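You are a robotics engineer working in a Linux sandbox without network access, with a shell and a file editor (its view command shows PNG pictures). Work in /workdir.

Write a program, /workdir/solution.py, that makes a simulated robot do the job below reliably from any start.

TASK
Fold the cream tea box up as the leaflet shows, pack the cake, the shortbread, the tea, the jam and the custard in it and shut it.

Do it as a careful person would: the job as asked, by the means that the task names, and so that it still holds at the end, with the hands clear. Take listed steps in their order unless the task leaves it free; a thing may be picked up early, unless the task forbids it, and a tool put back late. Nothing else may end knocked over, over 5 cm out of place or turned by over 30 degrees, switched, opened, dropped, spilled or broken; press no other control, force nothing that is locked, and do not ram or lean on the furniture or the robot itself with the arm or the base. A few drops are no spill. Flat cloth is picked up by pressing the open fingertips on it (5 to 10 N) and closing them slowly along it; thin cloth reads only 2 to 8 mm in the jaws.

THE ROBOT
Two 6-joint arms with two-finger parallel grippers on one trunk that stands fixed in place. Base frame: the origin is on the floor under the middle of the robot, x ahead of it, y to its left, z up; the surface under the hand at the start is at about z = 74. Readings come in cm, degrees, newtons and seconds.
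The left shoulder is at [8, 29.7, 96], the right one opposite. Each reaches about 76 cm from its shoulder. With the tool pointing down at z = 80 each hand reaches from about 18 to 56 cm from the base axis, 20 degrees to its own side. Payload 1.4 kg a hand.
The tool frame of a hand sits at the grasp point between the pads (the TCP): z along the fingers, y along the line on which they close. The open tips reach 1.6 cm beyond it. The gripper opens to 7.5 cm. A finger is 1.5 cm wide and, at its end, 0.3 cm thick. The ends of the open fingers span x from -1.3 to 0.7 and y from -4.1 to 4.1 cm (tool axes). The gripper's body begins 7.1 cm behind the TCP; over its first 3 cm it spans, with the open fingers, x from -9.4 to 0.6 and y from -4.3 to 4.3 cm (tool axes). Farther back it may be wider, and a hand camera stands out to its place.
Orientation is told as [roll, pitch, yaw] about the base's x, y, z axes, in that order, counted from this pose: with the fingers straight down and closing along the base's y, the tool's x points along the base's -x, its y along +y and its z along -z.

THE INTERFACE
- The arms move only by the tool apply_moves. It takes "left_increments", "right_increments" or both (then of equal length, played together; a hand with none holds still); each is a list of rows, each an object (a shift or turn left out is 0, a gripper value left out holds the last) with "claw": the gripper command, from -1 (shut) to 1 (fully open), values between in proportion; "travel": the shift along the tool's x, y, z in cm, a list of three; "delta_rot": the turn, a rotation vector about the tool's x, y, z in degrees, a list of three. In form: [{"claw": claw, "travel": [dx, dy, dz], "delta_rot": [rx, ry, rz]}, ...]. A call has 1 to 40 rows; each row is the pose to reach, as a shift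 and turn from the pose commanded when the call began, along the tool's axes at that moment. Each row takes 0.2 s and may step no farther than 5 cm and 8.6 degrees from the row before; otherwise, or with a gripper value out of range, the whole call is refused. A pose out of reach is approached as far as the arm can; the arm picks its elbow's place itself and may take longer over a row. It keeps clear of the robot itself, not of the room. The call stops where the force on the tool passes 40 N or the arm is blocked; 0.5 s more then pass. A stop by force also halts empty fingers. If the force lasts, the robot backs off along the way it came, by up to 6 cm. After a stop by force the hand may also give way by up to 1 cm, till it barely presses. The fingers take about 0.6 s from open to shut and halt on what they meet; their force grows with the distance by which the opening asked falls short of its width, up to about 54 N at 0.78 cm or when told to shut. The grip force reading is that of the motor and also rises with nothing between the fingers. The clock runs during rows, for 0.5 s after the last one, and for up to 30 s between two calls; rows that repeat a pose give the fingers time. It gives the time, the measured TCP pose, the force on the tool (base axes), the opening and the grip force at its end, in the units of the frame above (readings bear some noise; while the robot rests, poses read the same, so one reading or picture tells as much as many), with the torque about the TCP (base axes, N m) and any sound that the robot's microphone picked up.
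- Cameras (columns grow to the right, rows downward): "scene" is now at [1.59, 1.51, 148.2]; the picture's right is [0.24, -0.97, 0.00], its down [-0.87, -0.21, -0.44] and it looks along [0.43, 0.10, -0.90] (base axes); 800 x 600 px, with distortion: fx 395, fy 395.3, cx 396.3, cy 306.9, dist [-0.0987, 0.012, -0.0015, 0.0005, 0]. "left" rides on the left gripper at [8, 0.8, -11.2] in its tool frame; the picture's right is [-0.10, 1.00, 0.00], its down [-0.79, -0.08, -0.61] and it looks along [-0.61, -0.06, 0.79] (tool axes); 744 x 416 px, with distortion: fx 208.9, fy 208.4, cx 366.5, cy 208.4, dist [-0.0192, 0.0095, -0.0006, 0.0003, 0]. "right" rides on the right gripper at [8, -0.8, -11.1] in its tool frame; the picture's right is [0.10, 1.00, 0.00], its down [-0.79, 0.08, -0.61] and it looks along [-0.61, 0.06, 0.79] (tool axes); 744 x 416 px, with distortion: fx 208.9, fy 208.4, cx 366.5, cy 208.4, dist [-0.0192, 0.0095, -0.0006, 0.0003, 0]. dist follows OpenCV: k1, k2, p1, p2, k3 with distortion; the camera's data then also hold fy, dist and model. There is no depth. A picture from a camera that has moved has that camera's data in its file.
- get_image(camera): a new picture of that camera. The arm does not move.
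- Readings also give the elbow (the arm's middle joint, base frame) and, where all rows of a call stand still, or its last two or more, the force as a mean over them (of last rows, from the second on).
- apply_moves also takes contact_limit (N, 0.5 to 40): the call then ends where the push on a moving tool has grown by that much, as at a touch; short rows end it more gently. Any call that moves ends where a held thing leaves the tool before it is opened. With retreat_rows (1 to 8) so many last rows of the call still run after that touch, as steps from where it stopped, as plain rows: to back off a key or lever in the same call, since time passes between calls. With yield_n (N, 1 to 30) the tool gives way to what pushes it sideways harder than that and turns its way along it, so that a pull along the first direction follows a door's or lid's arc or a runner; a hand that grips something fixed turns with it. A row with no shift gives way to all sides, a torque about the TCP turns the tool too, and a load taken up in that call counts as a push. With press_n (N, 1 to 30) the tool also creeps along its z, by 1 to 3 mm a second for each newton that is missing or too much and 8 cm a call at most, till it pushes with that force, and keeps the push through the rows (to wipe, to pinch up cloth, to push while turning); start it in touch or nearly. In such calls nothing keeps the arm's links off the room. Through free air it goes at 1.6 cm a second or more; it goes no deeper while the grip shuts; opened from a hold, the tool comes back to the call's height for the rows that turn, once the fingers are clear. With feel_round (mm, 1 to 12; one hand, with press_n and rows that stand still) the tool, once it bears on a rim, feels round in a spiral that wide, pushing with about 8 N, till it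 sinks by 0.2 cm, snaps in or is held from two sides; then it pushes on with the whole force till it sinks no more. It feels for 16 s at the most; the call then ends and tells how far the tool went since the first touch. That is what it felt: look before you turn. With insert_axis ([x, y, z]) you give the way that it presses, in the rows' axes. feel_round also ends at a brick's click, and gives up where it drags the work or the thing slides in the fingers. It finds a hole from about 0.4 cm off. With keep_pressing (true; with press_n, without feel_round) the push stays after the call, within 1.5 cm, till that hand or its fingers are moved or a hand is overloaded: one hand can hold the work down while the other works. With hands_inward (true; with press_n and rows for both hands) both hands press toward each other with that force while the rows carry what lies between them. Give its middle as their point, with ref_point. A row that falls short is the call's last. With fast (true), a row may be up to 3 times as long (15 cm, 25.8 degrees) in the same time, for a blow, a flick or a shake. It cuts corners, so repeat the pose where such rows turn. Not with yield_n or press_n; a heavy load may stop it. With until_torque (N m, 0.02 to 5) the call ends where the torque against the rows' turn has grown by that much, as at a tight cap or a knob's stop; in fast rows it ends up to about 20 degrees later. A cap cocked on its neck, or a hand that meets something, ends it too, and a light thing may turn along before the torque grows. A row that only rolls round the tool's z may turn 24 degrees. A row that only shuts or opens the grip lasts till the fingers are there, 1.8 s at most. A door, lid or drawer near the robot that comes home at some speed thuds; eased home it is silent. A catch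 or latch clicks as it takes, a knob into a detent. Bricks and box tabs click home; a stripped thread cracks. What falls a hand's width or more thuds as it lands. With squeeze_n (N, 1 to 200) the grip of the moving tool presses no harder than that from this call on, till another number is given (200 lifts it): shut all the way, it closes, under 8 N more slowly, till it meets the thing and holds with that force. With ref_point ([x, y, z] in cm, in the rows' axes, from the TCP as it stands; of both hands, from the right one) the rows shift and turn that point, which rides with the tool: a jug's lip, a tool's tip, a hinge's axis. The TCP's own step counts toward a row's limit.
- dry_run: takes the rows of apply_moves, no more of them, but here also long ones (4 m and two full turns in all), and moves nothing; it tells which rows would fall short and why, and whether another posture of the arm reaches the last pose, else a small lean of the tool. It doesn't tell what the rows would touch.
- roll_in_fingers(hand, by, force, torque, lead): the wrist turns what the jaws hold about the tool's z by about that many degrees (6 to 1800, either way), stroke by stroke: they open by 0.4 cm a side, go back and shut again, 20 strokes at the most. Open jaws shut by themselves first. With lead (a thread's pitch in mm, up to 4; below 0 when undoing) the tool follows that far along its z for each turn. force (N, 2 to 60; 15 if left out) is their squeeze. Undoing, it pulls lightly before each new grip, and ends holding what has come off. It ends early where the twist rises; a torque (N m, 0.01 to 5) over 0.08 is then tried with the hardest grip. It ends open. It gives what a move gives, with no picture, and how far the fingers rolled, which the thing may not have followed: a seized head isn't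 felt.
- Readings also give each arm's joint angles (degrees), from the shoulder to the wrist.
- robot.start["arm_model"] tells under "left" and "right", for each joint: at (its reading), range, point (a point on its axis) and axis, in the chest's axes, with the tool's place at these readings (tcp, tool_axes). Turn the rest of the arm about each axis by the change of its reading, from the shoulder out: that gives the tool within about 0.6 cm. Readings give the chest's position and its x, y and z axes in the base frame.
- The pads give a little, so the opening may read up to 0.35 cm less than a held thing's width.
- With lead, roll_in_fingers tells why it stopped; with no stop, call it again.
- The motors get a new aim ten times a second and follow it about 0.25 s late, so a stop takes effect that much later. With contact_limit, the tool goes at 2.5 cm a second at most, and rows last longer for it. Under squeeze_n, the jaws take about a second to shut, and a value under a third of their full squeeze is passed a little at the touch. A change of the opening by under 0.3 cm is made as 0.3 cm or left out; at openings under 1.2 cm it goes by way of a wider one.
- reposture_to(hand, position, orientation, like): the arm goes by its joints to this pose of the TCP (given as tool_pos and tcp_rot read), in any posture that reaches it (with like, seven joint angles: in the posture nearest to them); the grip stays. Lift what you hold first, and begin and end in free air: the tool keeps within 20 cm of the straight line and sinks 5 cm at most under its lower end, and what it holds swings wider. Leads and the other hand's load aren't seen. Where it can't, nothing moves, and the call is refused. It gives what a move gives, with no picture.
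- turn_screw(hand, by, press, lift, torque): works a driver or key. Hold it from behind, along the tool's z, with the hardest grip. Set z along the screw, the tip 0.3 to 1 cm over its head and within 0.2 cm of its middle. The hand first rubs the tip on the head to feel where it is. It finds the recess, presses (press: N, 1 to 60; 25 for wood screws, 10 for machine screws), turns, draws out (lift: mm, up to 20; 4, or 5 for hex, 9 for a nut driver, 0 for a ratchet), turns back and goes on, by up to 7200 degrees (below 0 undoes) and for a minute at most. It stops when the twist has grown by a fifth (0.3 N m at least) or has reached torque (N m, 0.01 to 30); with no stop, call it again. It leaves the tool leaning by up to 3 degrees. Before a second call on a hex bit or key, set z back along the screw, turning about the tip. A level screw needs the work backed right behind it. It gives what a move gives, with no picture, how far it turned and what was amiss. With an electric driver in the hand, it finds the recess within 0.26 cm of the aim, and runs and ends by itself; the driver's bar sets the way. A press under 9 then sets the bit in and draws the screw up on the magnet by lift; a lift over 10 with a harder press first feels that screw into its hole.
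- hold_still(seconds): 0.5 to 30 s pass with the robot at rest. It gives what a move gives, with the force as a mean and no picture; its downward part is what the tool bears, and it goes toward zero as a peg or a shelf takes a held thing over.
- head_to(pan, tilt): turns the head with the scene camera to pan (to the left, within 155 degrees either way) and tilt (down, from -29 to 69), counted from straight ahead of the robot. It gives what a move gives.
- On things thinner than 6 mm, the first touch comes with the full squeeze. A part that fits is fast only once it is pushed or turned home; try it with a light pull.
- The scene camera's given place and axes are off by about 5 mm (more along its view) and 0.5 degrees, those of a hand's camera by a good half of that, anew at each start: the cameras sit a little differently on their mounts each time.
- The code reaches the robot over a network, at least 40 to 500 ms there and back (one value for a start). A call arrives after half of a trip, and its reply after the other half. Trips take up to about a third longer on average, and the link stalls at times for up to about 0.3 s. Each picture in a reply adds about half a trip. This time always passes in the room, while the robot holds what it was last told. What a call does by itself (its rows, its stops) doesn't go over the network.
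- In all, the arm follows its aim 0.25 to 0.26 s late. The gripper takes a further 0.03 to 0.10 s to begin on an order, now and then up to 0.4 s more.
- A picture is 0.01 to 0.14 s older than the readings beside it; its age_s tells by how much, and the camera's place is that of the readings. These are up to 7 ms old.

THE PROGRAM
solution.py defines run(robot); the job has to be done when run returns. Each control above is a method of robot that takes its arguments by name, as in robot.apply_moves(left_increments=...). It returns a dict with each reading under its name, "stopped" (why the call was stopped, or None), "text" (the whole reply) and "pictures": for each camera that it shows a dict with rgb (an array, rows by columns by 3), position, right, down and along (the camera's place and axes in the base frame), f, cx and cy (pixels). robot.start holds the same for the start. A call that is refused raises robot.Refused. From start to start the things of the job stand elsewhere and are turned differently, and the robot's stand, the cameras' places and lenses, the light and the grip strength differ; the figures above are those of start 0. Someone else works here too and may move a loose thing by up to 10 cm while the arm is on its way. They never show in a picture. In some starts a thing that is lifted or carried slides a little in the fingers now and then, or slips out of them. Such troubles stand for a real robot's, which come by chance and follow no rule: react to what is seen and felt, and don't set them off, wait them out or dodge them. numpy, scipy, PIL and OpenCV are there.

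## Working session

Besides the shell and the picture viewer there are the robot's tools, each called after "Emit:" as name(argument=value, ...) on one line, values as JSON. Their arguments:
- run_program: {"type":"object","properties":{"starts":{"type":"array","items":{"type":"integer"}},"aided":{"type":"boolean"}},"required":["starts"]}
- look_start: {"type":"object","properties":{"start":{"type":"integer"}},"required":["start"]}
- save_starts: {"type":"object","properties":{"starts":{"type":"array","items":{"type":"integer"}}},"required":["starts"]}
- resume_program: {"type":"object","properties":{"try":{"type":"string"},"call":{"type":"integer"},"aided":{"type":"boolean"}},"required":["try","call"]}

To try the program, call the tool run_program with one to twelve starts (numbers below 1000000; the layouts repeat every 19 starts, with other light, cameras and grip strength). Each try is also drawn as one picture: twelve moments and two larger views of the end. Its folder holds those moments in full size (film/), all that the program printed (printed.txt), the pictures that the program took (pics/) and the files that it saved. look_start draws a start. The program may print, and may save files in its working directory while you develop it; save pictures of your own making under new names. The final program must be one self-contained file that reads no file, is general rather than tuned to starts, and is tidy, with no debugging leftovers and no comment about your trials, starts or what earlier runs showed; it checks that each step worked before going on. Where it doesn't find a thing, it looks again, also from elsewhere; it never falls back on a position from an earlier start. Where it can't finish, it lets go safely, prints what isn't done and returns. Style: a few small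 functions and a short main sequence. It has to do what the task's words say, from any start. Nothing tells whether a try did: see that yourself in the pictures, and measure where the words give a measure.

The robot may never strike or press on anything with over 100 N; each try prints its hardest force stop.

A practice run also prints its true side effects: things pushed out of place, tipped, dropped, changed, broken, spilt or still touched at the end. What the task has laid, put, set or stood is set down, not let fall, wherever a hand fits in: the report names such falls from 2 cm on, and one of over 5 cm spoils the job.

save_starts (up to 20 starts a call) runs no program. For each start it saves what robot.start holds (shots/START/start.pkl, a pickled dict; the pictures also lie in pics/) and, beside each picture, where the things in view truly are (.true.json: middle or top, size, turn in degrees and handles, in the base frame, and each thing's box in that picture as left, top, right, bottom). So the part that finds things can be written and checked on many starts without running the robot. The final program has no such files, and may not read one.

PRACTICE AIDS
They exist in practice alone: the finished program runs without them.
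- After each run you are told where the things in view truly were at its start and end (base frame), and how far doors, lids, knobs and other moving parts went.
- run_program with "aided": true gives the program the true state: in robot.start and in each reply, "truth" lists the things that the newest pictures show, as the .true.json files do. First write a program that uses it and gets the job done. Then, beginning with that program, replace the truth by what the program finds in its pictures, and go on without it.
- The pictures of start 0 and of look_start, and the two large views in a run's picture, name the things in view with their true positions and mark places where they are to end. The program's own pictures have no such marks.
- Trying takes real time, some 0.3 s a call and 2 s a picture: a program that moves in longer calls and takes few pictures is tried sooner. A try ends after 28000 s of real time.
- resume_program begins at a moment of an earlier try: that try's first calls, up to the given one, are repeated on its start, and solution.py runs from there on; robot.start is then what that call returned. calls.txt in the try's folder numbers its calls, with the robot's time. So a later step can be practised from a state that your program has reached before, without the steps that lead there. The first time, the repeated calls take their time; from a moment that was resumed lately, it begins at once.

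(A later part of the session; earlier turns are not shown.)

Emit:
run_program(starts=[19,23,15,17,18,9,10,11], aided=true)

```text
start 19: the program ran to its end; ended at 1897 s after 1056 calls; force stops 0; side effects: tea was let fall 3 cm into its place; picture: runs/077_start19/film.png
truly, at the start (base frame, cm): cream tea box middle [34.6, -9.9, 74.1], turned -153.0 degrees; cake middle [31.2, 29.9, 75.2], turned 89.0 degrees; cream tea box inside top [34.7, -10.1, 74.3], turned -153.0 degrees; shortbread middle [32.8, 17.8, 75.0], turned 20.0 degrees; tea middle [40.6, 28.5, 74.9], turned -159.0 degrees; jam middle [34.2, 39.2, 75.0], turned -42.0 degrees; custard middle [20.8, 15.1, 75.2], turned -172.0 degrees; cream tea box front wall middle [29.7, -0.3, 74.1], turned to -0.0 degrees (shut 90.0, open 0.0); cream tea box wall top middle [28.3, 2.4, 74.1], turned to -0.0 degrees (shut 90.0, open 0.0); cream tea box inner wall middle [27.0, 5.0, 74.1], turned to -0.0 degrees (shut 90.0, open 0.0); cream tea box right front ear middle [18.8, -6.0, 74.1], turned to -0.0 degrees (shut 90.0, open 0.0); cream tea box right side middle [23.7, -15.5, 74.1], turned to 0.0 degrees (shut 90.0, open 0.0); cream tea box left front ear middle [40.7, 5.2, 74.1], turned to -0.0 degrees (shut 90.0, open 0.0); cream tea box left side middle [45.6, -4.3, 74.1], turned to 0.0 degrees (shut 90.0, open 0.0); cream tea box back wall middle [39.6, -19.6, 74.1], turned to -0.0 degrees (shut 90.0, open 0.0); cream tea box right back ear middle [28.6, -25.1, 74.1], turned to 0.0 degrees (shut 90.0, open 0.0)
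truly, at the end (base frame, cm): cream tea box middle [36.6, 14.0, 74.1], turned -175.0 degrees; cake middle [40.7, 12.0, 75.5], turned -172.0 degrees; cream tea box inside top [36.6, 13.9, 74.3], turned -175.0 degrees; shortbread middle [32.6, 12.9, 75.3], turned -2.0 degrees; tea middle [30.4, 18.3, 76.8], turned 98.0 degrees; jam middle [36.2, 16.6, 75.3], turned -35.0 degrees; custard middle [41.5, 17.2, 75.5], turned -144.0 degrees; cream tea box wall top middle [35.9, 21.9, 79.4], turned to 92.3 degrees (shut 90.0, open 0.0); cream tea box front wall middle [35.9, 22.2, 76.8], turned to 89.5 degrees (shut 90.0, open 0.0); cream tea box inner wall middle [35.9, 21.5, 76.8], turned to 86.9 degrees (shut 90.0, open 0.0); cream tea box right side middle [27.0, 13.2, 76.8], turned to 91.5 degrees (shut 90.0, open 0.0); cream tea box lid flap middle [37.2, 6.0, 92.7], turned to 96.4 degrees (shut 90.0, open 0.0); cream tea box right lid wing middle [28.4, 4.3, 85.7], turned to 96.0 degrees (shut 90.0, open 0.0); cream tea box left side middle [46.1, 14.8, 76.8], turned to 91.5 degrees (shut 90.0, open 0.0)
truly, parts that move: cream tea box front wall turns from 90 (shut) to 0 (open) degrees: -0 at the start, -0.1 to 90.5 on the way, 89.5 at the end; cream tea box wall top turns from 90 (shut) to 0 (open) degrees: -0 at the start, -0 to 98.3 on the way, 92.3 at the end; cream tea box inner wall turns from 90 (shut) to 0 (open) degrees: -0 at the start, -0.8 to 108.4 on the way, 86.9 at the end; cream tea box right front ear turns from 90 (shut) to 0 (open) degrees: -0 at the start, -55.7 to 153.5 on the way, 89.6 at the end; cream tea box right side turns from 90 (shut) to 0 (open) degrees: 0 at the start, 0 to 155.5 on the way, 91.5 at the end; cream tea box left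 front ear turns from 90 (shut) to 0 (open) degrees: -0 at the start, -27.8 to 158.7 on the way, 89.6 at the end; cream tea box left side turns from 90 (shut) to 0 (open) degrees: 0 at the start, 0 to 148.1 on the way, 91.5 at the end; cream tea box back wall turns from 90 (shut) to 0 (open) degrees: -0 at the start, -1.6 to 90.9 on the way, 45.6 at the end
Stopped while trying to set the shortbread aside: the fingers are empty
Stopped while trying to set the shortbread aside: the fingers are empty
Stopped while trying to set the shortbread aside: the fingers are empty
Stopped while trying to pack the shortbread: the fingers are empty
Stopped while trying to set the shortbread aside: the fingers are empty
Stopped while trying to set the shortbread aside: the fingers are empty
Stopped while trying to set the shortbread aside: a finger is held up beside the shortbread
Stopped while trying to pack the tea: a finger is held up beside the tea
Stopped while trying to pack the tea: a finger is held up beside the tea
Stopped while trying to pack the tea: a finger is held up beside the tea
The box is folded, packed and shut.

start 23: the program ran to its end; ended at 1370 s after 653 calls; force stops 1, the hardest at 40 N; side effects: none; picture: runs/077_start23/film.png
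truly, at the start (base frame, cm): cream tea box middle [32.5, -9.1, 74.1], turned 147.0 degrees; cake middle [25.2, 30.5, 75.2], turned -166.0 degrees; cream tea box inside top [32.4, -9.2, 74.3], turned 147.0 degrees; shortbread middle [46.8, 20.2, 75.0], turned 110.0 degrees; tea middle [25.9, 16.0, 74.9], turned 123.0 degrees; jam middle [38.4, 17.5, 75.0], turned 0.0 degrees; custard middle [43.0, 36.0, 75.2], turned 102.0 degrees; cream tea box right side middle [22.2, -2.3, 74.1], turned to 0.0 degrees (shut 90.0, open 0.0); cream tea box right front ear middle [28.1, 6.7, 74.1], turned to -0.0 degrees (shut 90.0, open 0.0); cream tea box front wall middle [38.4, 0.0, 74.1], turned to -0.0 degrees (shut 90.0, open 0.0); cream tea box wall top middle [40.1, 2.5, 74.1], turned to -0.0 degrees (shut 90.0, open 0.0); cream tea box right back ear middle [16.3, -11.4, 74.1], turned to 0.0 degrees (shut 90.0, open 0.0); cream tea box inner wall middle [41.7, 5.0, 74.1], turned to -0.0 degrees (shut 90.0, open 0.0); cream tea box back wall middle [26.6, -18.1, 74.1], turned to -0.0 degrees (shut 90.0, open 0.0); cream tea box left side middle [42.8, -15.8, 74.1], turned to 0.0 degrees (shut 90.0, open 0.0); cream tea box left front ear middle [48.7, -6.8, 74.1], turned to -0.0 degrees (shut 90.0, open 0.0)
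truly, at the end (base frame, cm): cream tea box middle [37.5, -3.1, 74.1], turned -174.0 degrees; cake middle [29.9, 29.2, 75.2], turned 180.0 degrees; cream tea box inside top [37.5, -3.2, 74.3], turned -174.0 degrees; shortbread middle [46.8, 20.2, 75.0], turned 110.0 degrees; tea middle [30.7, 37.8, 74.9], turned 111.0 degrees; jam middle [39.4, 26.9, 75.0], turned 11.0 degrees; custard middle [43.0, 36.0, 75.2], turned 102.0 degrees; cream tea box right back ear middle [31.5, -11.1, 76.8], turned to 97.4 degrees (shut 90.0, open 0.0); cream tea box lid flap middle [40.5, -32.9, 76.0], turned to 55.7 degrees (shut 90.0, open 0.0); cream tea box back wall middle [38.6, -13.8, 74.1], turned to 0.0 degrees (shut 90.0, open 0.0); cream tea box left back ear middle [44.9, -9.8, 76.7], turned to 98.2 degrees (shut 90.0, open 0.0); cream tea box right side middle [27.9, -4.0, 76.8], turned to 89.3 degrees (shut 90.0, open 0.0); cream tea box lid middle [39.6, -24.1, 74.1], turned to -0.0 degrees (shut 90.0, open 0.0); cream tea box left side middle [47.0, -2.1, 76.8], turned to 91.5 degrees (shut 90.0, open 0.0); cream tea box wall top middle [36.7, 4.8, 79.5], turned to 89.1 degrees (shut 90.0, open 0.0); cream tea box right lid wing middle [28.5, -25.5, 74.4], turned to 7.9 degrees (shut 90.0, open 0.0)
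truly, parts that move: cream tea box right side turns from 90 (shut) to 0 (open) degrees: 0 at the start, 0 to 149.5 on the way, 89.3 at the end; cream tea box right front ear turns from 90 (shut) to 0 (open) degrees: -0 at the start, -33.5 to 147 on the way, 89.6 at the end; cream tea box front wall turns from 90 (shut) to 0 (open) degrees: -0 at the start, -0.1 to 90.5 on the way, 89.5 at the end; cream tea box wall top turns from 90 (shut) to 0 (open) degrees: -0 at the start, -0 to 98 on the way, 89.1 at the end; cream tea box right back ear turns from 90 (shut) to 0 (open) degrees: 0 at the start, -33.9 to 163.6 on the way, 97.4 at the end; cream tea box inner wall turns from 90 (shut) to 0 (open) degrees: -0 at the start, -1.3 to 103.4 on the way, 90.2 at the end; cream tea box back wall turns from 90 (shut) to 0 (open) degrees: -0 at the start, -1.5 to 1.7 on the way, 0 at the end; cream tea box left side turns from 90 (shut) to 0 (open) degrees: 0 at the start, 0 to 159.8 on the way, 91.5 at the end
Stopped while trying to fold the left side: stopped in row 4 (right hand): the force on the tool passed its limit at 40 N (the readings are from after the stop); the commanded pose is now the measured one
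Stopped while rolling the front wall over: the two walls are not together between the fingers
Gave up: could not fold the right wing. Not done: crease lid, pack, shut

start 15: the program ran to its end; ended at 1466 s after 757 calls; force stops 0; side effects: none; picture: runs/077_start15/film.png
truly, at the start (base frame, cm): cream tea box middle [36.2, -4.6, 74.1], turned 163.0 degrees; cake middle [41.8, 20.6, 75.2], turned 94.0 degrees; cream tea box inside top [36.2, -4.8, 74.3], turned 163.0 degrees; shortbread middle [23.2, 19.6, 75.0], turned 3.0 degrees; tea middle [52.8, 18.1, 74.9], turned -52.0 degrees; jam middle [59.9, 24.1, 75.0], turned -89.0 degrees; custard middle [36.7, 29.9, 75.2], turned -42.0 degrees; cream tea box right side middle [24.4, -1.1, 74.1], turned to 0.0 degrees (shut 90.0, open 0.0); cream tea box right back ear middle [21.3, -11.4, 74.1], turned to 0.0 degrees (shut 90.0, open 0.0); cream tea box back wall middle [33.1, -15.0, 74.1], turned to -0.0 degrees (shut 90.0, open 0.0); cream tea box right front ear middle [27.5, 9.2, 74.1], turned to -0.0 degrees (shut 90.0, open 0.0); cream tea box front wall middle [39.3, 5.8, 74.1], turned to -0.0 degrees (shut 90.0, open 0.0); cream tea box right lid wing middle [19.3, -21.9, 74.1], turned to 0.0 degrees (shut 90.0, open 0.0); cream tea box lid middle [30.2, -24.8, 74.1], turned to 0.0 degrees (shut 90.0, open 0.0); cream tea box wall top middle [40.2, 8.6, 74.1], turned to -0.0 degrees (shut 90.0, open 0.0); cream tea box left side middle [48.0, -8.1, 74.1], turned to 0.0 degrees (shut 90.0, open 0.0)
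truly, at the end (base frame, cm): cream tea box inside top [36.0, 1.1, 74.3], turned 177.0 degrees; cream tea box wall top middle [36.4, 9.1, 79.5], turned to 89.0 degrees (shut 90.0, open 0.0); cream tea box front wall middle [36.4, 9.5, 76.8], turned to 89.5 degrees (shut 90.0, open 0.0); cream tea box inner wall middle [36.4, 8.8, 76.9], turned to 90.3 degrees (shut 90.0, open 0.0); cream tea box lid flap middle [36.4, 8.3, 76.6], turned to 85.1 degrees (shut 90.0, open 0.0)
truly, parts that move: cream tea box right side turns from 90 (shut) to 0 (open) degrees: 0 at the start, 0 to 149.1 on the way, 89.9 at the end; cream tea box right back ear turns from 90 (shut) to 0 (open) degrees: 0 at the start, -32.5 to 164 on the way, 89.5 at the end; cream tea box back wall turns from 90 (shut) to 0 (open) degrees: -0 at the start, -1.5 to 90.7 on the way, 87.8 at the end; cream tea box right front ear turns from 90 (shut) to 0 (open) degrees: -0 at the start, -32.1 to 154.2 on the way, 89.6 at the end; cream tea box front wall turns from 90 (shut) to 0 (open) degrees: -0 at the start, -0.1 to 90.5 on the way, 89.5 at the end; cream tea box right lid wing turns from 90 (shut) to 0 (open) degrees: 0 at the start, 0 to 161.9 on the way, 96.7 at the end; cream tea box lid turns from 90 (shut) to 0 (open) degrees: 0 at the start, -0.5 to 94.7 on the way, 94.6 at the end; cream tea box wall top turns from 90 (shut) to 0 (open) degrees: -0 at the start, -0 to 98.3 on the way, 89 at the end
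The box is folded, packed and shut.

start 17: the program ran to its end; ended at 1724 s after 909 calls; force stops 0; side effects: none; picture: runs/077_start17/film.png
truly, at the start (base frame, cm): cream tea box middle [45.8, -20.6, 74.1], turned 158.0 degrees; cake middle [55.6, 10.3, 75.2], turned 27.0 degrees; cream tea box inside top [45.7, -20.7, 74.3], turned 158.0 degrees; shortbread middle [45.9, 26.9, 75.0], turned -150.0 degrees; tea middle [25.7, 1.8, 74.9], turned 9.0 degrees; jam middle [27.1, 13.5, 75.0], turned -6.0 degrees; custard middle [36.0, 16.0, 75.2], turned -116.0 degrees; cream tea box right side middle [34.4, -15.9, 74.1], turned to 0.0 degrees (shut 90.0, open 0.0); cream tea box right front ear middle [38.5, -5.9, 74.1], turned to -0.0 degrees (shut 90.0, open 0.0); cream tea box right back ear middle [30.3, -25.8, 74.1], turned to 0.0 degrees (shut 90.0, open 0.0); cream tea box front wall middle [49.9, -10.6, 74.1], turned to -0.0 degrees (shut 90.0, open 0.0); cream tea box wall top middle [51.1, -7.8, 74.1], turned to -0.0 degrees (shut 90.0, open 0.0); cream tea box inner wall middle [52.2, -5.1, 74.1], turned to -0.0 degrees (shut 90.0, open 0.0); cream tea box back wall middle [41.7, -30.6, 74.1], turned to -0.0 degrees (shut 90.0, open 0.0); cream tea box right lid wing middle [27.2, -36.1, 74.1], turned to 0.0 degrees (shut 90.0, open 0.0); cream tea box left side middle [57.2, -25.3, 74.1], turned to 0.0 degrees (shut 90.0, open 0.0)
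truly, at the end (base frame, cm): cream tea box middle [35.5, 0.5, 74.1], turned 176.0 degrees; cream tea box wall top middle [36.0, 8.3, 79.5], turned to 89.4 degrees (shut 90.0, open 0.0); cream tea box front wall middle [36.1, 8.6, 76.8], turned to 89.5 degrees (shut 90.0, open 0.0); cream tea box lid flap middle [36.0, 7.5, 77.6], turned to 88.4 degrees (shut 90.0, open 0.0); cream tea box inner wall middle [36.0, 7.9, 76.8], turned to 89.8 degrees (shut 90.0, open 0.0)
truly, parts that move: cream tea box right side turns from 90 (shut) to 0 (open) degrees: 0 at the start, 0 to 149.9 on the way, 89.5 at the end; cream tea box right front ear turns from 90 (shut) to 0 (open) degrees: -0 at the start, -35.1 to 149.6 on the way, 89.6 at the end; cream tea box right back ear turns from 90 (shut) to 0 (open) degrees: 0 at the start, -35.6 to 165.1 on the way, 89.6 at the end; cream tea box front wall turns from 90 (shut) to 0 (open) degrees: -0 at the start, -0.1 to 90.5 on the way, 89.5 at the end; cream tea box wall top turns from 90 (shut) to 0 (open) degrees: -0 at the start, -0 to 98.2 on the way, 89.4 at the end; cream tea box inner wall turns from 90 (shut) to 0 (open) degrees: -0 at the start, -1.4 to 110.2 on the way, 89.8 at the end; cream tea box back wall turns from 90 (shut) to 0 (open) degrees: -0 at the start, -1.6 to 90.7 on the way, 87.6 at the end; cream tea box right lid wing turns from 90 (shut) to 0 (open) degrees: 0 at the start, 0 to 158.8 on the way, 94.7 at the end
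Stopped while rolling the front wall over: the two walls are not together between the fingers
Stopped while trying to pack the cake: the fingers are empty
The box is folded, packed and shut.

start 18: the program ran to its end; ended at 1716 s after 955 calls; force stops 0; side effects: none; picture: runs/077_start18/film.png
truly, at the start (base frame, cm): cream tea box middle [45.8, -19.4, 74.1], turned -174.0 degrees; cake middle [56.4, 14.0, 75.2], turned 160.0 degrees; cream tea box inside top [45.8, -19.5, 74.3], turned -174.0 degrees; shortbread middle [34.6, 22.5, 75.0], turned 28.0 degrees; tea middle [47.9, 10.2, 74.9], turned -163.0 degrees; jam middle [47.2, 28.4, 75.0], turned 112.0 degrees; custard middle [35.6, 12.3, 75.2], turned -70.0 degrees; cream tea box right front ear middle [32.5, -9.9, 74.1], turned to -0.0 degrees (shut 90.0, open 0.0); cream tea box inner wall middle [44.1, -2.7, 74.1], turned to -0.0 degrees (shut 90.0, open 0.0); cream tea box wall top middle [44.4, -5.6, 74.1], turned to -0.0 degrees (shut 90.0, open 0.0); cream tea box right side middle [33.6, -20.6, 74.1], turned to 0.0 degrees (shut 90.0, open 0.0); cream tea box front wall middle [44.7, -8.6, 74.1], turned to -0.0 degrees (shut 90.0, open 0.0); cream tea box right back ear middle [34.7, -31.3, 74.1], turned to 0.0 degrees (shut 90.0, open 0.0); cream tea box left front ear middle [56.9, -7.4, 74.1], turned to -0.0 degrees (shut 90.0, open 0.0); cream tea box back wall middle [46.9, -30.1, 74.1], turned to -0.0 degrees (shut 90.0, open 0.0); cream tea box left side middle [58.1, -18.1, 74.1], turned to 0.0 degrees (shut 90.0, open 0.0)
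truly, at the end (base frame, cm): cream tea box middle [36.1, 2.1, 74.1], turned 180.0 degrees; cream tea box wall top middle [36.1, 9.9, 79.5], turned to 88.6 degrees (shut 90.0, open 0.0); cream tea box front wall middle [36.1, 10.3, 76.8], turned to 89.5 degrees (shut 90.0, open 0.0); cream tea box inner wall middle [36.1, 9.6, 76.9], turned to 90.6 degrees (shut 90.0, open 0.0)
truly, parts that move: cream tea box right front ear turns from 90 (shut) to 0 (open) degrees: -0 at the start, -32.6 to 150.2 on the way, 89.6 at the end; cream tea box inner wall turns from 90 (shut) to 0 (open) degrees: -0 at the start, -0 to 111.3 on the way, 90.6 at the end; cream tea box wall top turns from 90 (shut) to 0 (open) degrees: -0 at the start, -0.1 to 97.8 on the way, 88.6 at the end; cream tea box right side turns from 90 (shut) to 0 (open) degrees: 0 at the start, 0 to 149.2 on the way, 89.7 at the end; cream tea box front wall turns from 90 (shut) to 0 (open) degrees: -0 at the start, -0.1 to 90.5 on the way, 89.5 at the end; cream tea box right back ear turns from 90 (shut) to 0 (open) degrees: 0 at the start, -33 to 163.8 on the way, 89.5 at the end; cream tea box left front ear turns from 90 (shut) to 0 (open) degrees: -0 at the start, -31.7 to 158.3 on the way, 89.6 at the end; cream tea box back wall turns from 90 (shut) to 0 (open) degrees: -0 at the start, -1.4 to 90.8 on the way, 88 at the end
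The box is folded, packed and shut.

start 9: the program ran to its end; ended at 1326 s after 747 calls; force stops 0; side effects: none; picture: runs/077_start9/film.png
truly, at the start (base frame, cm): cream tea box middle [39.3, -10.7, 74.1], turned 177.0 degrees; cake middle [24.3, 31.7, 75.2], turned 40.0 degrees; cream tea box inside top [39.3, -10.8, 74.3], turned 177.0 degrees; shortbread middle [30.7, 14.3, 75.0], turned -126.0 degrees; tea middle [47.9, 35.7, 74.9], turned -82.0 degrees; jam middle [53.3, 17.2, 75.0], turned -121.0 degrees; custard middle [43.6, 19.3, 75.2], turned 138.0 degrees; cream tea box right front ear middle [27.6, 0.7, 74.1], turned to -0.0 degrees (shut 90.0, open 0.0); cream tea box right side middle [27.0, -10.0, 74.1], turned to 0.0 degrees (shut 90.0, open 0.0); cream tea box front wall middle [39.9, 0.1, 74.1], turned to -0.0 degrees (shut 90.0, open 0.0); cream tea box wall top middle [40.1, 3.1, 74.1], turned to -0.0 degrees (shut 90.0, open 0.0); cream tea box right back ear middle [26.4, -20.7, 74.1], turned to 0.0 degrees (shut 90.0, open 0.0); cream tea box inner wall middle [40.2, 6.1, 74.1], turned to -0.0 degrees (shut 90.0, open 0.0); cream tea box back wall middle [38.7, -21.5, 74.1], turned to -0.0 degrees (shut 90.0, open 0.0); cream tea box left front ear middle [52.2, -0.6, 74.1], turned to -0.0 degrees (shut 90.0, open 0.0); cream tea box left side middle [51.6, -11.4, 74.1], turned to 0.0 degrees (shut 90.0, open 0.0)
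truly, at the end (base frame, cm): cream tea box middle [35.4, 1.2, 74.1], turned 178.0 degrees; cream tea box wall top middle [35.6, 9.1, 79.5], turned to 89.6 degrees (shut 90.0, open 0.0); cream tea box right front ear middle [28.9, 9.3, 76.8], turned to 89.6 degrees (shut 90.0, open 0.0); cream tea box front wall middle [35.6, 9.4, 76.8], turned to 89.5 degrees (shut 90.0, open 0.0); cream tea box lid flap middle [35.6, 8.3, 77.7], turned to 88.5 degrees (shut 90.0, open 0.0); cream tea box inner wall middle [35.6, 8.7, 76.8], turned to 89.8 degrees (shut 90.0, open 0.0)
truly, parts that move: cream tea box right front ear turns from 90 (shut) to 0 (open) degrees: -0 at the start, -30.8 to 150.7 on the way, 89.6 at the end; cream tea box right side turns from 90 (shut) to 0 (open) degrees: 0 at the start, 0 to 148.8 on the way, 89.2 at the end; cream tea box front wall turns from 90 (shut) to 0 (open) degrees: -0 at the start, -0.1 to 90.5 on the way, 89.5 at the end; cream tea box wall top turns from 90 (shut) to 0 (open) degrees: -0 at the start, -0 to 98.1 on the way, 89.6 at the end; cream tea box right back ear turns from 90 (shut) to 0 (open) degrees: 0 at the start, -31.3 to 164.4 on the way, 89.5 at the end; cream tea box inner wall turns from 90 (shut) to 0 (open) degrees: -0 at the start, -1.2 to 105.6 on the way, 89.8 at the end; cream tea box back wall turns from 90 (shut) to 0 (open) degrees: -0 at the start, -1.4 to 90.7 on the way, 87.5 at the end; cream tea box left front ear turns from 90 (shut) to 0 (open) degrees: -0 at the start, -53 to 161.3 on the way, 89.6 at the end
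The box is folded, packed and shut.

start 10: the program ran to its end; ended at 1385 s after 756 calls; force stops 0; side effects: none; picture: runs/077_start10/film.png
truly, at the start (base frame, cm): cream tea box middle [44.5, -21.6, 74.1], turned -173.0 degrees; cake middle [53.9, 15.2, 75.2], turned -110.0 degrees; cream tea box inside top [44.5, -21.8, 74.3], turned -173.0 degrees; shortbread middle [62.6, 8.1, 75.0], turned 43.0 degrees; tea middle [48.0, 6.6, 74.9], turned 102.0 degrees; jam middle [37.3, 3.1, 75.0], turned 55.0 degrees; custard middle [38.2, 12.0, 75.2], turned 160.0 degrees; cream tea box right side middle [32.3, -23.0, 74.1], turned to 0.0 degrees (shut 90.0, open 0.0); cream tea box right front ear middle [31.1, -12.4, 74.1], turned to -0.0 degrees (shut 90.0, open 0.0); cream tea box front wall middle [43.3, -10.9, 74.1], turned to -0.0 degrees (shut 90.0, open 0.0); cream tea box wall top middle [42.9, -7.9, 74.1], turned to -0.0 degrees (shut 90.0, open 0.0); cream tea box right back ear middle [33.6, -33.7, 74.1], turned to 0.0 degrees (shut 90.0, open 0.0); cream tea box inner wall middle [42.6, -5.0, 74.1], turned to -0.0 degrees (shut 90.0, open 0.0); cream tea box back wall middle [45.8, -32.4, 74.1], turned to -0.0 degrees (shut 90.0, open 0.0); cream tea box left side middle [56.8, -20.2, 74.1], turned to 0.0 degrees (shut 90.0, open 0.0); cream tea box left front ear middle [55.5, -9.5, 74.1], turned to -0.0 degrees (shut 90.0, open 0.0)
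truly, at the end (base frame, cm): cream tea box middle [37.1, 1.0, 74.1], turned 178.0 degrees; cream tea box wall top middle [37.4, 8.9, 79.4], turned to 90.6 degrees (shut 90.0, open 0.0); cream tea box front wall middle [37.4, 9.2, 76.8], turned to 89.5 degrees (shut 90.0, open 0.0); cream tea box lid flap middle [37.4, 8.1, 77.8], turned to 89.0 degrees (shut 90.0, open 0.0); cream tea box inner wall middle [37.4, 8.5, 76.8], turned to 88.7 degrees (shut 90.0, open 0.0)
truly, parts that move: cream tea box right side turns from 90 (shut) to 0 (open) degrees: 0 at the start, 0 to 159.2 on the way, 91.4 at the end; cream tea box right front ear turns from 90 (shut) to 0 (open) degrees: -0 at the start, -68 to 157.7 on the way, 89.6 at the end; cream tea box front wall turns from 90 (shut) to 0 (open) degrees: -0 at the start, -0.1 to 90.5 on the way, 89.5 at the end; cream tea box wall top turns from 90 (shut) to 0 (open) degrees: -0 at the start, -0 to 98.3 on the way, 90.6 at the end; cream tea box right back ear turns from 90 (shut) to 0 (open) degrees: 0 at the start, -68.4 to 166.4 on the way, 90.9 at the end; cream tea box inner wall turns from 90 (shut) to 0 (open) degrees: -0 at the start, -0.7 to 109.5 on the way, 88.7 at the end; cream tea box back wall turns from 90 (shut) to 0 (open) degrees: -0 at the start, -1.6 to 90.7 on the way, 87.5 at the end; cream tea box left side turns from 90 (shut) to 0 (open) degrees: 0 at the start, 0 to 161.3 on the way, 91.4 at the end
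The box is folded, packed and shut.

start 11: the program ran to its end; ended at 1411 s after 842 calls; force stops 0; side effects: none; picture: runs/077_start11/film.png
truly, at the start (base frame, cm): cream tea box middle [40.7, -27.3, 74.1], turned 164.0 degrees; cake middle [35.2, 6.7, 75.2], turned 151.0 degrees; cream tea box inside top [40.6, -27.4, 74.3], turned 164.0 degrees; shortbread middle [56.6, 3.1, 75.0], turned 117.0 degrees; tea middle [30.9, -2.9, 74.9], turned -91.0 degrees; jam middle [40.1, 17.2, 75.0], turned 150.0 degrees; custard middle [49.4, 2.5, 75.2], turned 7.0 degrees; cream tea box right side middle [28.8, -23.9, 74.1], turned to 0.0 degrees (shut 90.0, open 0.0); cream tea box right front ear middle [31.8, -13.6, 74.1], turned to -0.0 degrees (shut 90.0, open 0.0); cream tea box right back ear middle [25.9, -34.2, 74.1], turned to 0.0 degrees (shut 90.0, open 0.0); cream tea box front wall middle [43.7, -16.9, 74.1], turned to -0.0 degrees (shut 90.0, open 0.0); cream tea box back wall middle [37.7, -37.7, 74.1], turned to -0.0 degrees (shut 90.0, open 0.0); cream tea box wall top middle [44.5, -14.0, 74.1], turned to -0.0 degrees (shut 90.0, open 0.0); cream tea box inner wall middle [45.3, -11.2, 74.1], turned to -0.0 degrees (shut 90.0, open 0.0); cream tea box right lid wing middle [24.0, -44.8, 74.1], turned to 0.0 degrees (shut 90.0, open 0.0); cream tea box left side middle [52.5, -30.7, 74.1], turned to 0.0 degrees (shut 90.0, open 0.0)
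truly, at the end (base frame, cm): cream tea box middle [36.7, 1.0, 74.1], turned 177.0 degrees; cream tea box right front ear middle [30.3, 9.1, 76.8], turned to 89.6 degrees (shut 90.0, open 0.0); cream tea box wall top middle [37.1, 8.8, 79.5], turned to 88.9 degrees (shut 90.0, open 0.0); cream tea box front wall middle [37.1, 9.2, 76.8], turned to 89.5 degrees (shut 90.0, open 0.0); cream tea box lid flap middle [37.0, 8.0, 77.8], turned to 89.1 degrees (shut 90.0, open 0.0); cream tea box inner wall middle [37.1, 8.5, 76.9], turned to 90.4 degrees (shut 90.0, open 0.0)
truly, parts that move: cream tea box right side turns from 90 (shut) to 0 (open) degrees: 0 at the start, 0 to 148.7 on the way, 89.4 at the end; cream tea box right front ear turns from 90 (shut) to 0 (open) degrees: -0 at the start, -30.4 to 154.6 on the way, 89.6 at the end; cream tea box right back ear turns from 90 (shut) to 0 (open) degrees: 0 at the start, -30.8 to 164.4 on the way, 89.5 at the end; cream tea box front wall turns from 90 (shut) to 0 (open) degrees: -0 at the start, -0.1 to 90.5 on the way, 89.5 at the end; cream tea box back wall turns from 90 (shut) to 0 (open) degrees: -0 at the start, -1.5 to 90.7 on the way, 87.5 at the end; cream tea box wall top turns from 90 (shut) to 0 (open) degrees: -0 at the start, -0 to 98.3 on the way, 88.9 at the end; cream tea box inner wall turns from 90 (shut) to 0 (open) degrees: -0 at the start, -0.9 to 109.6 on the way, 90.4 at the end; cream tea box right lid wing turns from 90 (shut) to 0 (open) degrees: 0 at the start, 0 to 160.4 on the way, 95.5 at the end
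Stopped while rolling the front wall over: the two walls are not together between the fingers
The box is folded, packed and shut.
```

```bash
cd /workdir; python3 s.py 77
```

```text
== 077_start9 end 747 t1326 real 1814 cpu 79 [35.4 1.2
 #6 slide the box into place c92: [36.1 -11.3 -1.] | [36.1 -11.3 -1.]
 #14 lift_front_edge c146: top:4/3 | top:6/5
 #24 lock the front wall c344: front:50/52 top:29/19 inner:4/13 | front:90/90 top:80/84 inner:99/56 | front:90/90 top:89/78 inner:90/101
 #26 slide the box into place c400: [38. -3.3 -1.] | [38.5 -2.1 -1.]
 #31 fold the left wing c528: LW:8?/12 | LW:22?/27 | LW:99?/101
 #32 raise the back wall c574: back:17/17 lid:12?/-0 | lid:12?/0
 #41 shut the lid c709: back:88/87 lid:91/91 RBE:90/98
     >> The box is folded, packed and shut.
== 077_start10 end 756 t1384 real 1846 cpu 91 [37.1 1. 
 #6 slide the box into place c137: [37.8 -11.8 1.] | [37.8 -11.8 1.]
 #14 lift_front_edge c187: top:4/3 | top:5/3 | top:7/6
 #24 lock the front wall c386: front:50/52 top:30/20 inner:4/12 | front:90/90 top:80/78 inner:99/101 | front:90/89 top:91/78 inner:89/101
 #32 raise the back wall c579: back:16/16 lid:13?/1 | lid:13?/1
 #41 shut the lid c720: back:88/87 lid:90/91 RBE:91/99
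     >> The box is folded, packed and shut.
== 077_start11 end 842 t1411 real 1935 cpu 92 [36.7 1. 
 #6 slide the box into place c138: [37.2 -12.5 -1.] | [37.2 -11.2 0.] | [37.2 -11.2 0.]
 #14 lift_front_edge c216: top:3/1 | top:4/2 | top:5/4
 #16 fold the left side c255: LS:11?/10 LFE:0/0 LBE:0/-2 | LS:22?/21 LFE:0/1 LBE:0/-2 | LS:96?/100 LFE:-42/-44 LBE:-42/-42
 #24 lock the front wall c430: front:50/52 top:28/19 inner:5/12 | front:52/49 top:57/64 inner:46/45 | front:90/89 top:80/79 inner:99/101 | front:90/89 top:89/79 inner:90/101
     >> Stopped while rolling the front wall over: the two walls are not together between the fingers
 #31 fold the left wing c620: LW:8?/11 | LW:21?/27 | LW:98?/100
 #32 raise the back wall c667: back:16/16 lid:13?/1 | lid:13?/1
 #41 shut the lid c808: back:88/87 lid:90/91 RBE:90/98
     >> The box is folded, packed and shut.
== 077_start15 end 757 t1466 real 1978 cpu 88 [36. 1.3 
 #6 slide the box into place c89: [36.3 -10.9 -1.] | [36.3 -10.9 -1.]
 #14 lift_front_edge c143: top:4/1 | top:5/2 | top:6/4
 #24 lock the front wall c346: front:50/51 top:26/20 inner:4/5 | front:90/90 top:81/79 inner:98/101 | front:90/89 top:89/78 inner:90/101
 #29 fold the right wing c442: RW:10/11 | RW:20/21 | RW:97/94
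 #31 fold the left wing c511: LW:19?/16 | LW:56?/60 | LW:95?/98
 #32 raise the back wall c573: back:17/16 lid:-0/0 | [35.8 0.2 -3.]
 #41 shut the lid c711: back:87/87 lid:90/90 LBE:90/98 | back:88/88 lid:95/95 LBE:90/98
     >> The box is folded, packed and shut.
== 077_start17 end 909 t1724 real 2355 cpu 95 [35.5 0.5
 #6 slide the box into place c105: [37.2 -12.7 -6.] | [35.8 -11.5 -2.] | [35.8 -11.5 -2.]
 #14 lift_front_edge c181: top:4/2 | top:4/2 | top:5/2
 #16 fold the left side c224: LS:14?/13 LFE:0/0 LBE:0/-2 | LS:25?/23 LFE:0/1 LBE:0/-2 | LS:88?/91 LFE:-13/-15 LBE:-13/-13
 #18 fold the right side c291: RS:8/9 RFE:1/1 RBE:0?/-1 | RS:15/15 RFE:1/1 RBE:0?/-0 | RS:89/87 RFE:-17/-16 RBE:-17?/-17
 #24 lock the front wall c424: front:50/51 top:26/20 inner:3/6 | front:90/90 top:70/83 inner:104/55 | front:52/53 top:54/68 inner:62/48 | front:90/90 top:80/79 inner:99/102 | front:90/89 top:90/79 inner:90/101
     >> Stopped while rolling the front wall over: the two walls are not together between the fingers
 #26 slide the box into place c512: [38.1 -3.9 -2.] | [38.4 -2.4 -2.]
 #27 fold the flap c549: flap:10/12 | flap:20/24 | flap:53/56
 #29 fold the right wing c590: RW:0/1 | RW:0/1 | RW:7/9 | RW:15/16 | RW:95/92
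 #31 fold the left wing c680: LW:5?/8 | LW:23?/28 | LW:98?/101
 #32 raise the back wall c721: back:16/15 lid:12?/-0 | lid:12?/-0
 #35 pack cake c738: [35.5 -0.1 -4.]
     >> Stopped while trying to pack the cake: the fingers are empty
 #41 shut the lid c872: back:88/87 lid:91/92 RBE:90/99
     >> The box is folded, packed and shut.
== 077_start18 end 955 t1716 real 2404 cpu 120 [36.1 2.
 #6 slide the box into place c89: [37.7 -11.9 4.] | [36.6 -10.9 1.] | [36.6 -10.9 1.]
 #14 lift_front_edge c166: top:1/2 | top:4/8 inner:7/-0
 #16 fold the left side c190: inner:7/0 LS:4?/4 LFE:0/0 | inner:7/0 LS:10?/10 LFE:0/0 | inner:7/0 LS:20?/17 LFE:0/0 | inner:7/0 LS:89?/92 LFE:-15/-15
 #18 fold the right side c258: inner:7/0 RS:5/7 RFE:1/1 | inner:7/0 RS:18/20 RFE:1/1 | inner:7/0 RS:89/87 RFE:-16/-15
 #24 lock the front wall c388: front:50/50 top:21/20 inner:12/13 | front:90/89 top:70/83 inner:109/56 | front:90/90 top:70/78 inner:108/101 | front:90/89 top:80/84 inner:99/56 | front:90/89 top:89/78 inner:90/101
 #26 slide the box into place c477: [38.8 -2.1 1.] | [38.9 -0.7 2.]
 #27 fold the flap c518: flap:2/4 | flap:2/4 | flap:3/5 | flap:4/7 | flap:4/7 | flap:13/15 | flap:55/58
 #29 fold the right wing c598: RW:0/2 | RW:0/2 | RW:7/9 | RW:16/16 | RW:95/92
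 #31 fold the left wing c689: LW:0?/2 | LW:0?/3 | LW:5?/8 | LW:19?/16 | LW:95?/98
 #32 raise the back wall c760: back:16/16 lid:13?/0 | lid:13?/1
 #41 shut the lid c921: back:88/87 lid:93/93 LBE:90/98
     >> The box is folded, packed and shut.
== 077_start19 end 1056 t1897 real 2500 cpu 132 [36.6 1
 #5 set the shortbread aside c45: 
     >> Stopped while trying to set the shortbread aside: the fingers are empty
 #6 slide the box into place c99: [36.2 -10.8 3.] | [36.4 -11. 0.] | [36.4 -11. 0.]
 #14 lift_front_edge c172: top:5/2 | top:7/6
 #16 fold the left side c198: LS:11?/11 LFE:0/0 LBE:0/-2 | LS:23?/29 LFE:0/0 LBE:0/-3 | LS:88?/91 LFE:-13/-15 LBE:-13/-13
 #24 lock the front wall c374: front:50/51 top:30/20 inner:4/13 | front:90/89 top:80/85 inner:99/57 | front:90/89 top:89/79 inner:90/101
 #29 fold the right wing c478: RW:13/14 | RW:23/25 | RW:96/93
 #31 fold the left wing c541: LW:10?/13 | LW:21?/27 | LW:96?/99
 #32 raise the back wall c584: back:17/16 lid:12?/1 | lid:12?/1
 #36 pack shortbread c627: [35.8 0. -2.]
     >> Stopped while trying to pack the shortbread: the fingers are empty
 #36 set the shortbread aside c652: 
     >> Stopped while trying to set the shortbread aside: the fingers are empty
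     >> Stopped while trying to set the shortbread aside: a finger is held up beside the shortbread
 #37 pack tea c737: [36. -2.8 0.] | [36. -2.7 0.] | [36. -2.7 0.]
     >> Stopped while trying to pack the tea: a finger is held up beside the tea
 #41 shut the lid c875: back:88?/47 lid:70?/44 RBE:90?/102 | back:87?/44 lid:70?/55 RBE:91?/101 | back:47?/102 lid:51/-3 flap:96/104 | back:46?/52 lid:48?/40 | back:46?/92 lid:51?/87 flap:96/88
     >> The box is folded, packed and shut.
== 077_start23 end 653 t1370 real 1888 cpu 63 [37.5 -3.
 #6 slide the box into place c84: [35.2 -11.4 -8.] | [35.8 -11.5 -2.] | [35.8 -11.5 -2.]
 #14 lift_front_edge c159: top:4/2 | top:4/7
 #16 fold the left side c190: LS:0?/0 LFE:0?/0 LBE:0/-1 | LS:8?/8 LFE:0/-0 LBE:0/-2 | LS:21?/17 LFE:0/0 LBE:0/-1 | LS:95?/98 LFE:-38/-31 LBE:-38/-35
      !! 199 pry+11 stopped in row 4 (right hand): the force on the tool passed its limit at 40 N
     >> Stopped while trying to fold the left side: stopped in row 4 (right hand): the force on the tool passed its limit at 40 N (the readings are from af
 #18 fold the right side c267: RS:4/5 RFE:1/1 RBE:0?/-1 | RS:15/16 RFE:1/1 RBE:0?/-1 | RS:89/89 RFE:-16/-16 RBE:-17?/-17
 #24 lock the front wall c398: front:50/51 top:24/19 inner:8/13 | front:90/89 top:79/78 inner:100/101 | front:90/89 top:89/78 inner:90/101
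     >> Stopped while rolling the front wall over: the two walls are not together between the fingers
 #29 fold the right wing c508: flap:57/65 RW:0/1 | flap:57/66 RW:0/3 | flap:56/67 RW:0/4 | flap:56/66 RW:7/11 | flap:56/66 RW:8/12 | flap:56/66 RW:8/11 | flap:56/67 RW:8/12 | flap:56/65 RW:8/11
     >> Gave up: could not fold the right wing. Not done: crease lid, pack, shut
```

View /workdir/runs/077_start19/film.png

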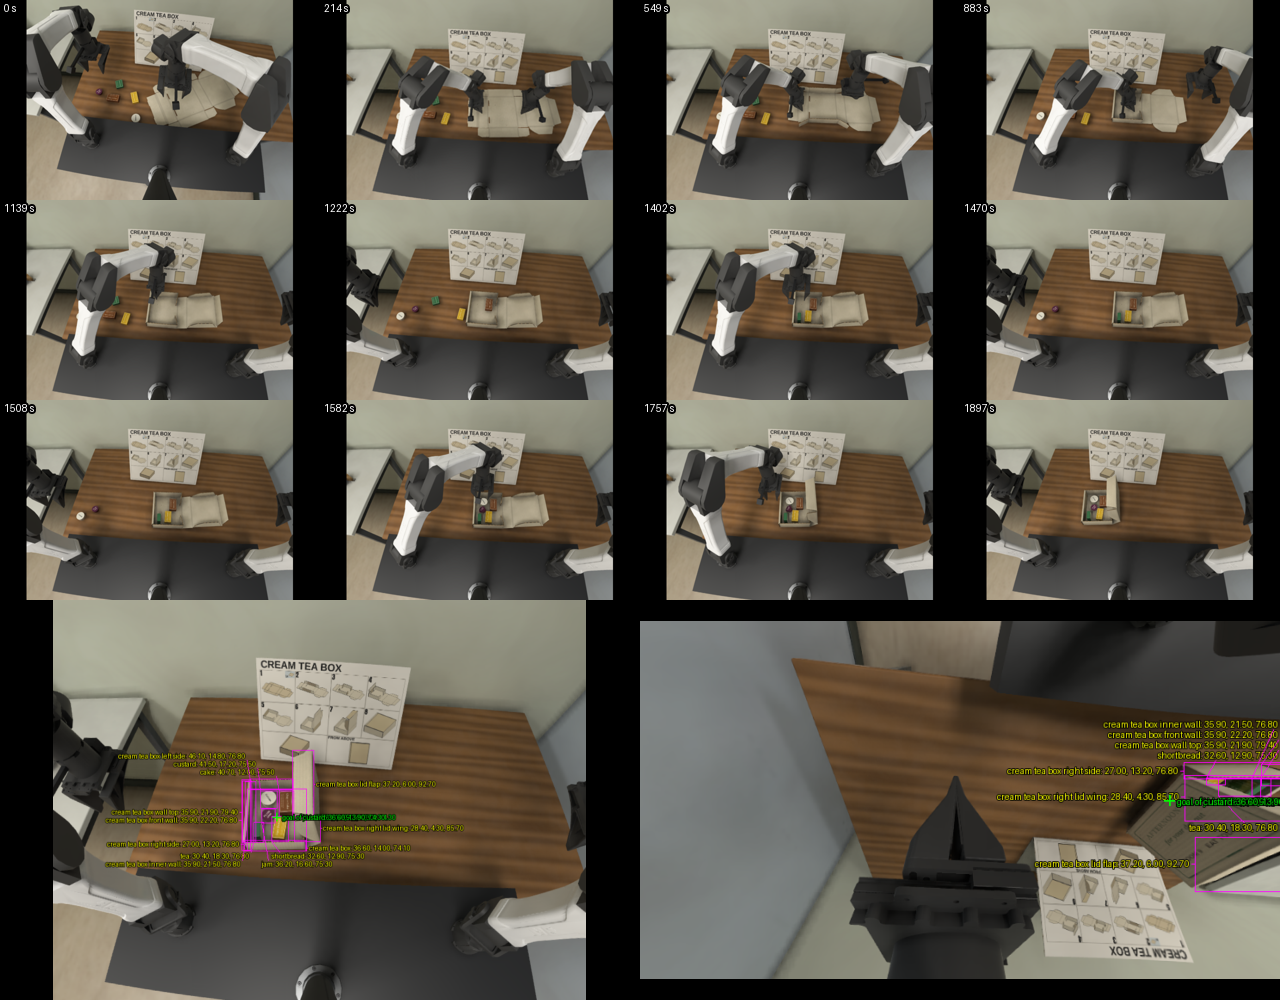

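```bash
cd /workdir; cat p.sh; ./p.sh runs/077_start19 20 100 | cut -c1-210 | head -70
```

```text
#!/bin/bash
# p.sh RUN_DIR from to [grep -v pattern]
awk -v a=$2 -v b=$3 '($1>=a && $1<=b) || (($1=="look"||$1=="!!") && $2>=a && $2<=b)' /workdir/runs/$1/moves.log | grep -v -E "${4:-hold\+|inspect\+}" | cut -c1-175awk: fatal: cannot open file `/workdir/runs/runs/077_start19/moves.log' for reading: No such file or directory
```

```bash
cd /workdir; ./p.sh runs/077_start19 625 830 | cut -c1-200 | grep -v "settle" | head -120
```

```text
awk: fatal: cannot open file `/workdir/runs/runs/077_start19/moves.log' for reading: No such file or directory
```

```bash
cd /workdir; ./p.sh 077_start19 20 95 | head -60
```

```text
27 close_look+4 l aim [-0.9 28.4 4.4] tips [1.7 30.9 4.2] [-3.3 25.4 4.2] F [1. 0. -3.] w 7.49 0.1 |
28 close_look+4 l aim [-0.9 28.4 4.4] tips [1.8 30.7 4.4] [-3.2 25.1 4.5] F [1. 0. -3.] w 7.49 0.1 |
29 close_look+4 l aim [-0.9 28.4 4.4] tips [1.7 31. 4.5] [-3.3 25.5 4.5] F [-1. 1. 1.] w 7.49 0.0 |
32 pick+8 l aim [-0.9 28.6 2.1] tips [1.6 31.3 2.2] [-3.4 25.8 2.2] F [-0. -0. 2.] w 7.49 0.0 |
33 pick+8 l aim [-0.9 28.6 0.6] tips [1.7 31.5 0.5] [-3.4 25.9 0.5] F [-1. -0. 2.] w 7.49 0.0 |
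34 pick+12 l aim [-0.9 28.6 0.6] tips [0.7 30.2 0.4] [-2.2 27. 0.4] F [-1. -0. 2.] w 4.33 7.4 |
35 put+10 l aim [-0.9 28.6 4.2] tips [1.2 29.4 4.4] [-1.8 26.2 4.4] F [-0. -0. -3.] w 4.33 7.7 | cus [21.6 14.6 79.1] tilt2
37 put+12 l aim [21.2 53.3 4.2] tips [20.9 55.3 4.2] [21.5 51. 4.2] F [3. 1. 0.] w 4.37 3.9 | cus [29.1 46.5 79.1] tilt4
38 put+18 l aim [21.2 53.3 3.6] tips [21. 55.3 3.7] [21.6 51. 3.7] F [0. 1. 2.] w 4.37 3.2 | cus [29.2 46.5 78.6] tilt4
39 put+18 l aim [21.2 53.3 2.2] tips [20.7 55.4 2.2] [21.4 51.1 2.2] F [0. 0. 2.] w 4.37 3.1 | cus [29. 46.3 77.1] tilt4
40 put+18 l aim [21.2 53.3 1.1] tips [20.8 55.4 1.1] [21.5 51.1 1.1] F [-0. -0. 2.] w 4.37 3.4 | cus [29.2 46.4 76.] tilt4
41 put+18 l aim [21.2 53.3 0.3] tips [20.8 55.4 0.4] [21.5 51.1 0.3] F [0. 1. 3.] w 4.37 3.7 | cus [29.2 46.4 75.3] tilt3
42 put+22 l aim [21.2 53.3 0.4] tips [20.8 55.9 0.3] [21.6 50.6 0.3] F [0. -0. 1.] w 5.28 0.0 |
43 put+23 l aim [21.2 53.3 5.2] tips [21. 55.8 5.1] [21.8 50.6 5.2] F [-0. 0. -3.] w 5.28 0.1 |
47 close_look+4 l aim [11. 25.6 4.3] tips [11.8 29.1 4.1] [11.1 21.7 4.1] F [1. -5. -1.] w 7.49 0.0 |
48 close_look+4 l aim [11. 25.6 4.3] tips [11.6 29.3 4.3] [10.8 21.8 4.3] F [2. -1. -2.] w 7.49 0.1 |
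51 pick+8 l aim [11.2 25.6 1.9] tips [11.8 29.2 2.] [11. 21.7 2.1] F [-1. -0. 2.] w 7.49 0.0 |
52 pick+8 l aim [11.2 25.6 0.4] tips [11.7 29.3 0.5] [10.9 21.9 0.5] F [-1. -1. 2.] w 7.49 0.1 |
53 pick+12 l aim [11.2 25.6 0.4] tips [11.5 27.4 0.3] [11.1 23.8 0.3] F [-1. -0. 3.] w 3.57 4.9 |
54 put+10 l aim [11.2 25.6 4.1] tips [11.9 26.8 4.5] [11.6 23.6 4.5] F [-0. -0. -2.] w 3.19 0.2 | sho [33.7 17.5 75.] 
 !! 55 put+12 stopped in row 1 (left hand): the held thing left the tool
57 let_go+7 l aim [9.3 30.1 12.] tips [10.1 30.3 12.2] [8.9 29.3 12.2] F [0. 0. -2.] w 1.48 0.1 |
58 let_go+7 r aim [-28.3 -27.7 24.] tips [-27.1 -24. 24.1] [-30.5 -30.7 24.1] F [1. -0. -0.] w 7.49 0.1 |
59 park+2 l aim [9.3 30.1 18.] tips [10.1 30.2 18.2] [9. 29.2 18.2] F [0. 0. -2.] w 1.48 0.1 |
64 close_look+4 l aim [11.7 24.9 4.3] tips [12.4 28.4 4.1] [11.3 21. 4.2] F [-3. 2. 2.] w 7.49 0.0 |
65 close_look+4 l aim [11.7 24.9 4.3] tips [12.6 28.3 4.3] [11.5 20.9 4.4] F [-4. 3. 0.] w 7.49 0.0 |
66 close_look+4 l aim [11.7 24.9 4.3] tips [12.3 28.5 4.4] [11.2 21.1 4.4] F [1. 0. 2.] w 7.49 0.1 |
69 pick+8 l aim [11.7 25. 1.9] tips [12.1 28.9 1.9] [10.9 21.5 1.9] F [-1. -1. 3.] w 7.49 0.0 |
70 pick+8 l aim [11.7 25. 0.4] tips [12.4 28.6 0.4] [11.2 21.2 0.4] F [-0. -1. 2.] w 7.49 0.0 |
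71 pick+12 l aim [11.7 25. 0.4] tips [12.1 26.6 0.2] [11.6 23.1 0.2] F [-1. 1. 4.] w 3.57 7.0 |
72 put+10 l aim [11.7 25. 4.] tips [12.5 26.2 4.2] [11.9 22.9 4.2] F [-0. -1. -1.] w 3.42 0.0 | sho [34.4 17.2 75.] 
 !! 73 put+12 stopped in row 1 (left hand): the held thing left the tool
75 put+12 l aim [9.3 30. 4.] tips [9.3 30.1 4.1] F [3. -3. -2.] w 0.0 35.3 |
76 let_go+7 l aim [9.3 30. 12.] tips [10. 30.3 12.1] [8.9 29.3 12.1] F [-0. 1. -3.] w 1.48 0.2 |
77 let_go+7 r aim [-28.3 -27.7 24.] tips [-27.1 -24. 24.2] [-30.5 -30.7 24.2] F [1. -0. -0.] w 7.49 0.1 |
78 park+2 l aim [9.3 30. 18.] tips [10.1 30.2 18.2] [9. 29.2 18.2] F [1. 1. -3.] w 1.48 0.2 |
83 close_look+4 l aim [12.1 24.2 4.3] tips [12.7 27.8 4.1] [12. 20.3 4.1] F [3. -4. -2.] w 7.45 0.0 |
84 close_look+4 l aim [12.1 24.2 4.3] tips [12.6 27.9 4.3] [11.9 20.5 4.3] F [3. -3. -2.] w 7.45 0.0 |
87 pick+7 l aim [12.4 24.4 4.] tips [12.9 28.2 3.8] [11.9 20.9 3.8] F [2. -5. -2.] w 7.45 0.1 |
88 pick+8 l aim [12.4 24.4 1.9] tips [12.8 28.3 2.1] [11.8 20.9 2.1] F [-0. -0. 2.] w 7.45 0.1 |
89 pick+8 l aim [12.4 24.4 0.4] tips [12.9 28.1 0.4] [11.8 20.7 0.4] F [0. 1. 3.] w 7.45 0.1 |
90 pick+12 l aim [12.4 24.4 0.4] tips [12.6 26.2 0.3] [12.1 22.6 0.3] F [-0. 1. 4.] w 3.57 5.7 | sho [34.3 17.5 75.] 
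91 put+10 l aim [12.4 24.4 4.1] tips [13.2 25.5 4.3] [12.7 22. 4.4] F [-0. -0. -2.] w 3.57 5.5 | sho [35.2 17.1 79.] tilt1
 !! 92 put+12 stopped in row 8 (left hand): the held thing left the tool
94 let_go+7 l aim [9.2 30.3 12.] tips [9.9 30.5 12.] [8.8 29.5 12.] F [0. 1. -3.] w 1.48 0.0 | sho [29.6 20.4 75.] 
95 let_go+7 r aim [-28.3 -27.7 24.] tips [-27.1 -23.9 24.2] [-30.4 -30.6 24.2] F [-1. -1. -0.] w 7.49 0.1 |
```

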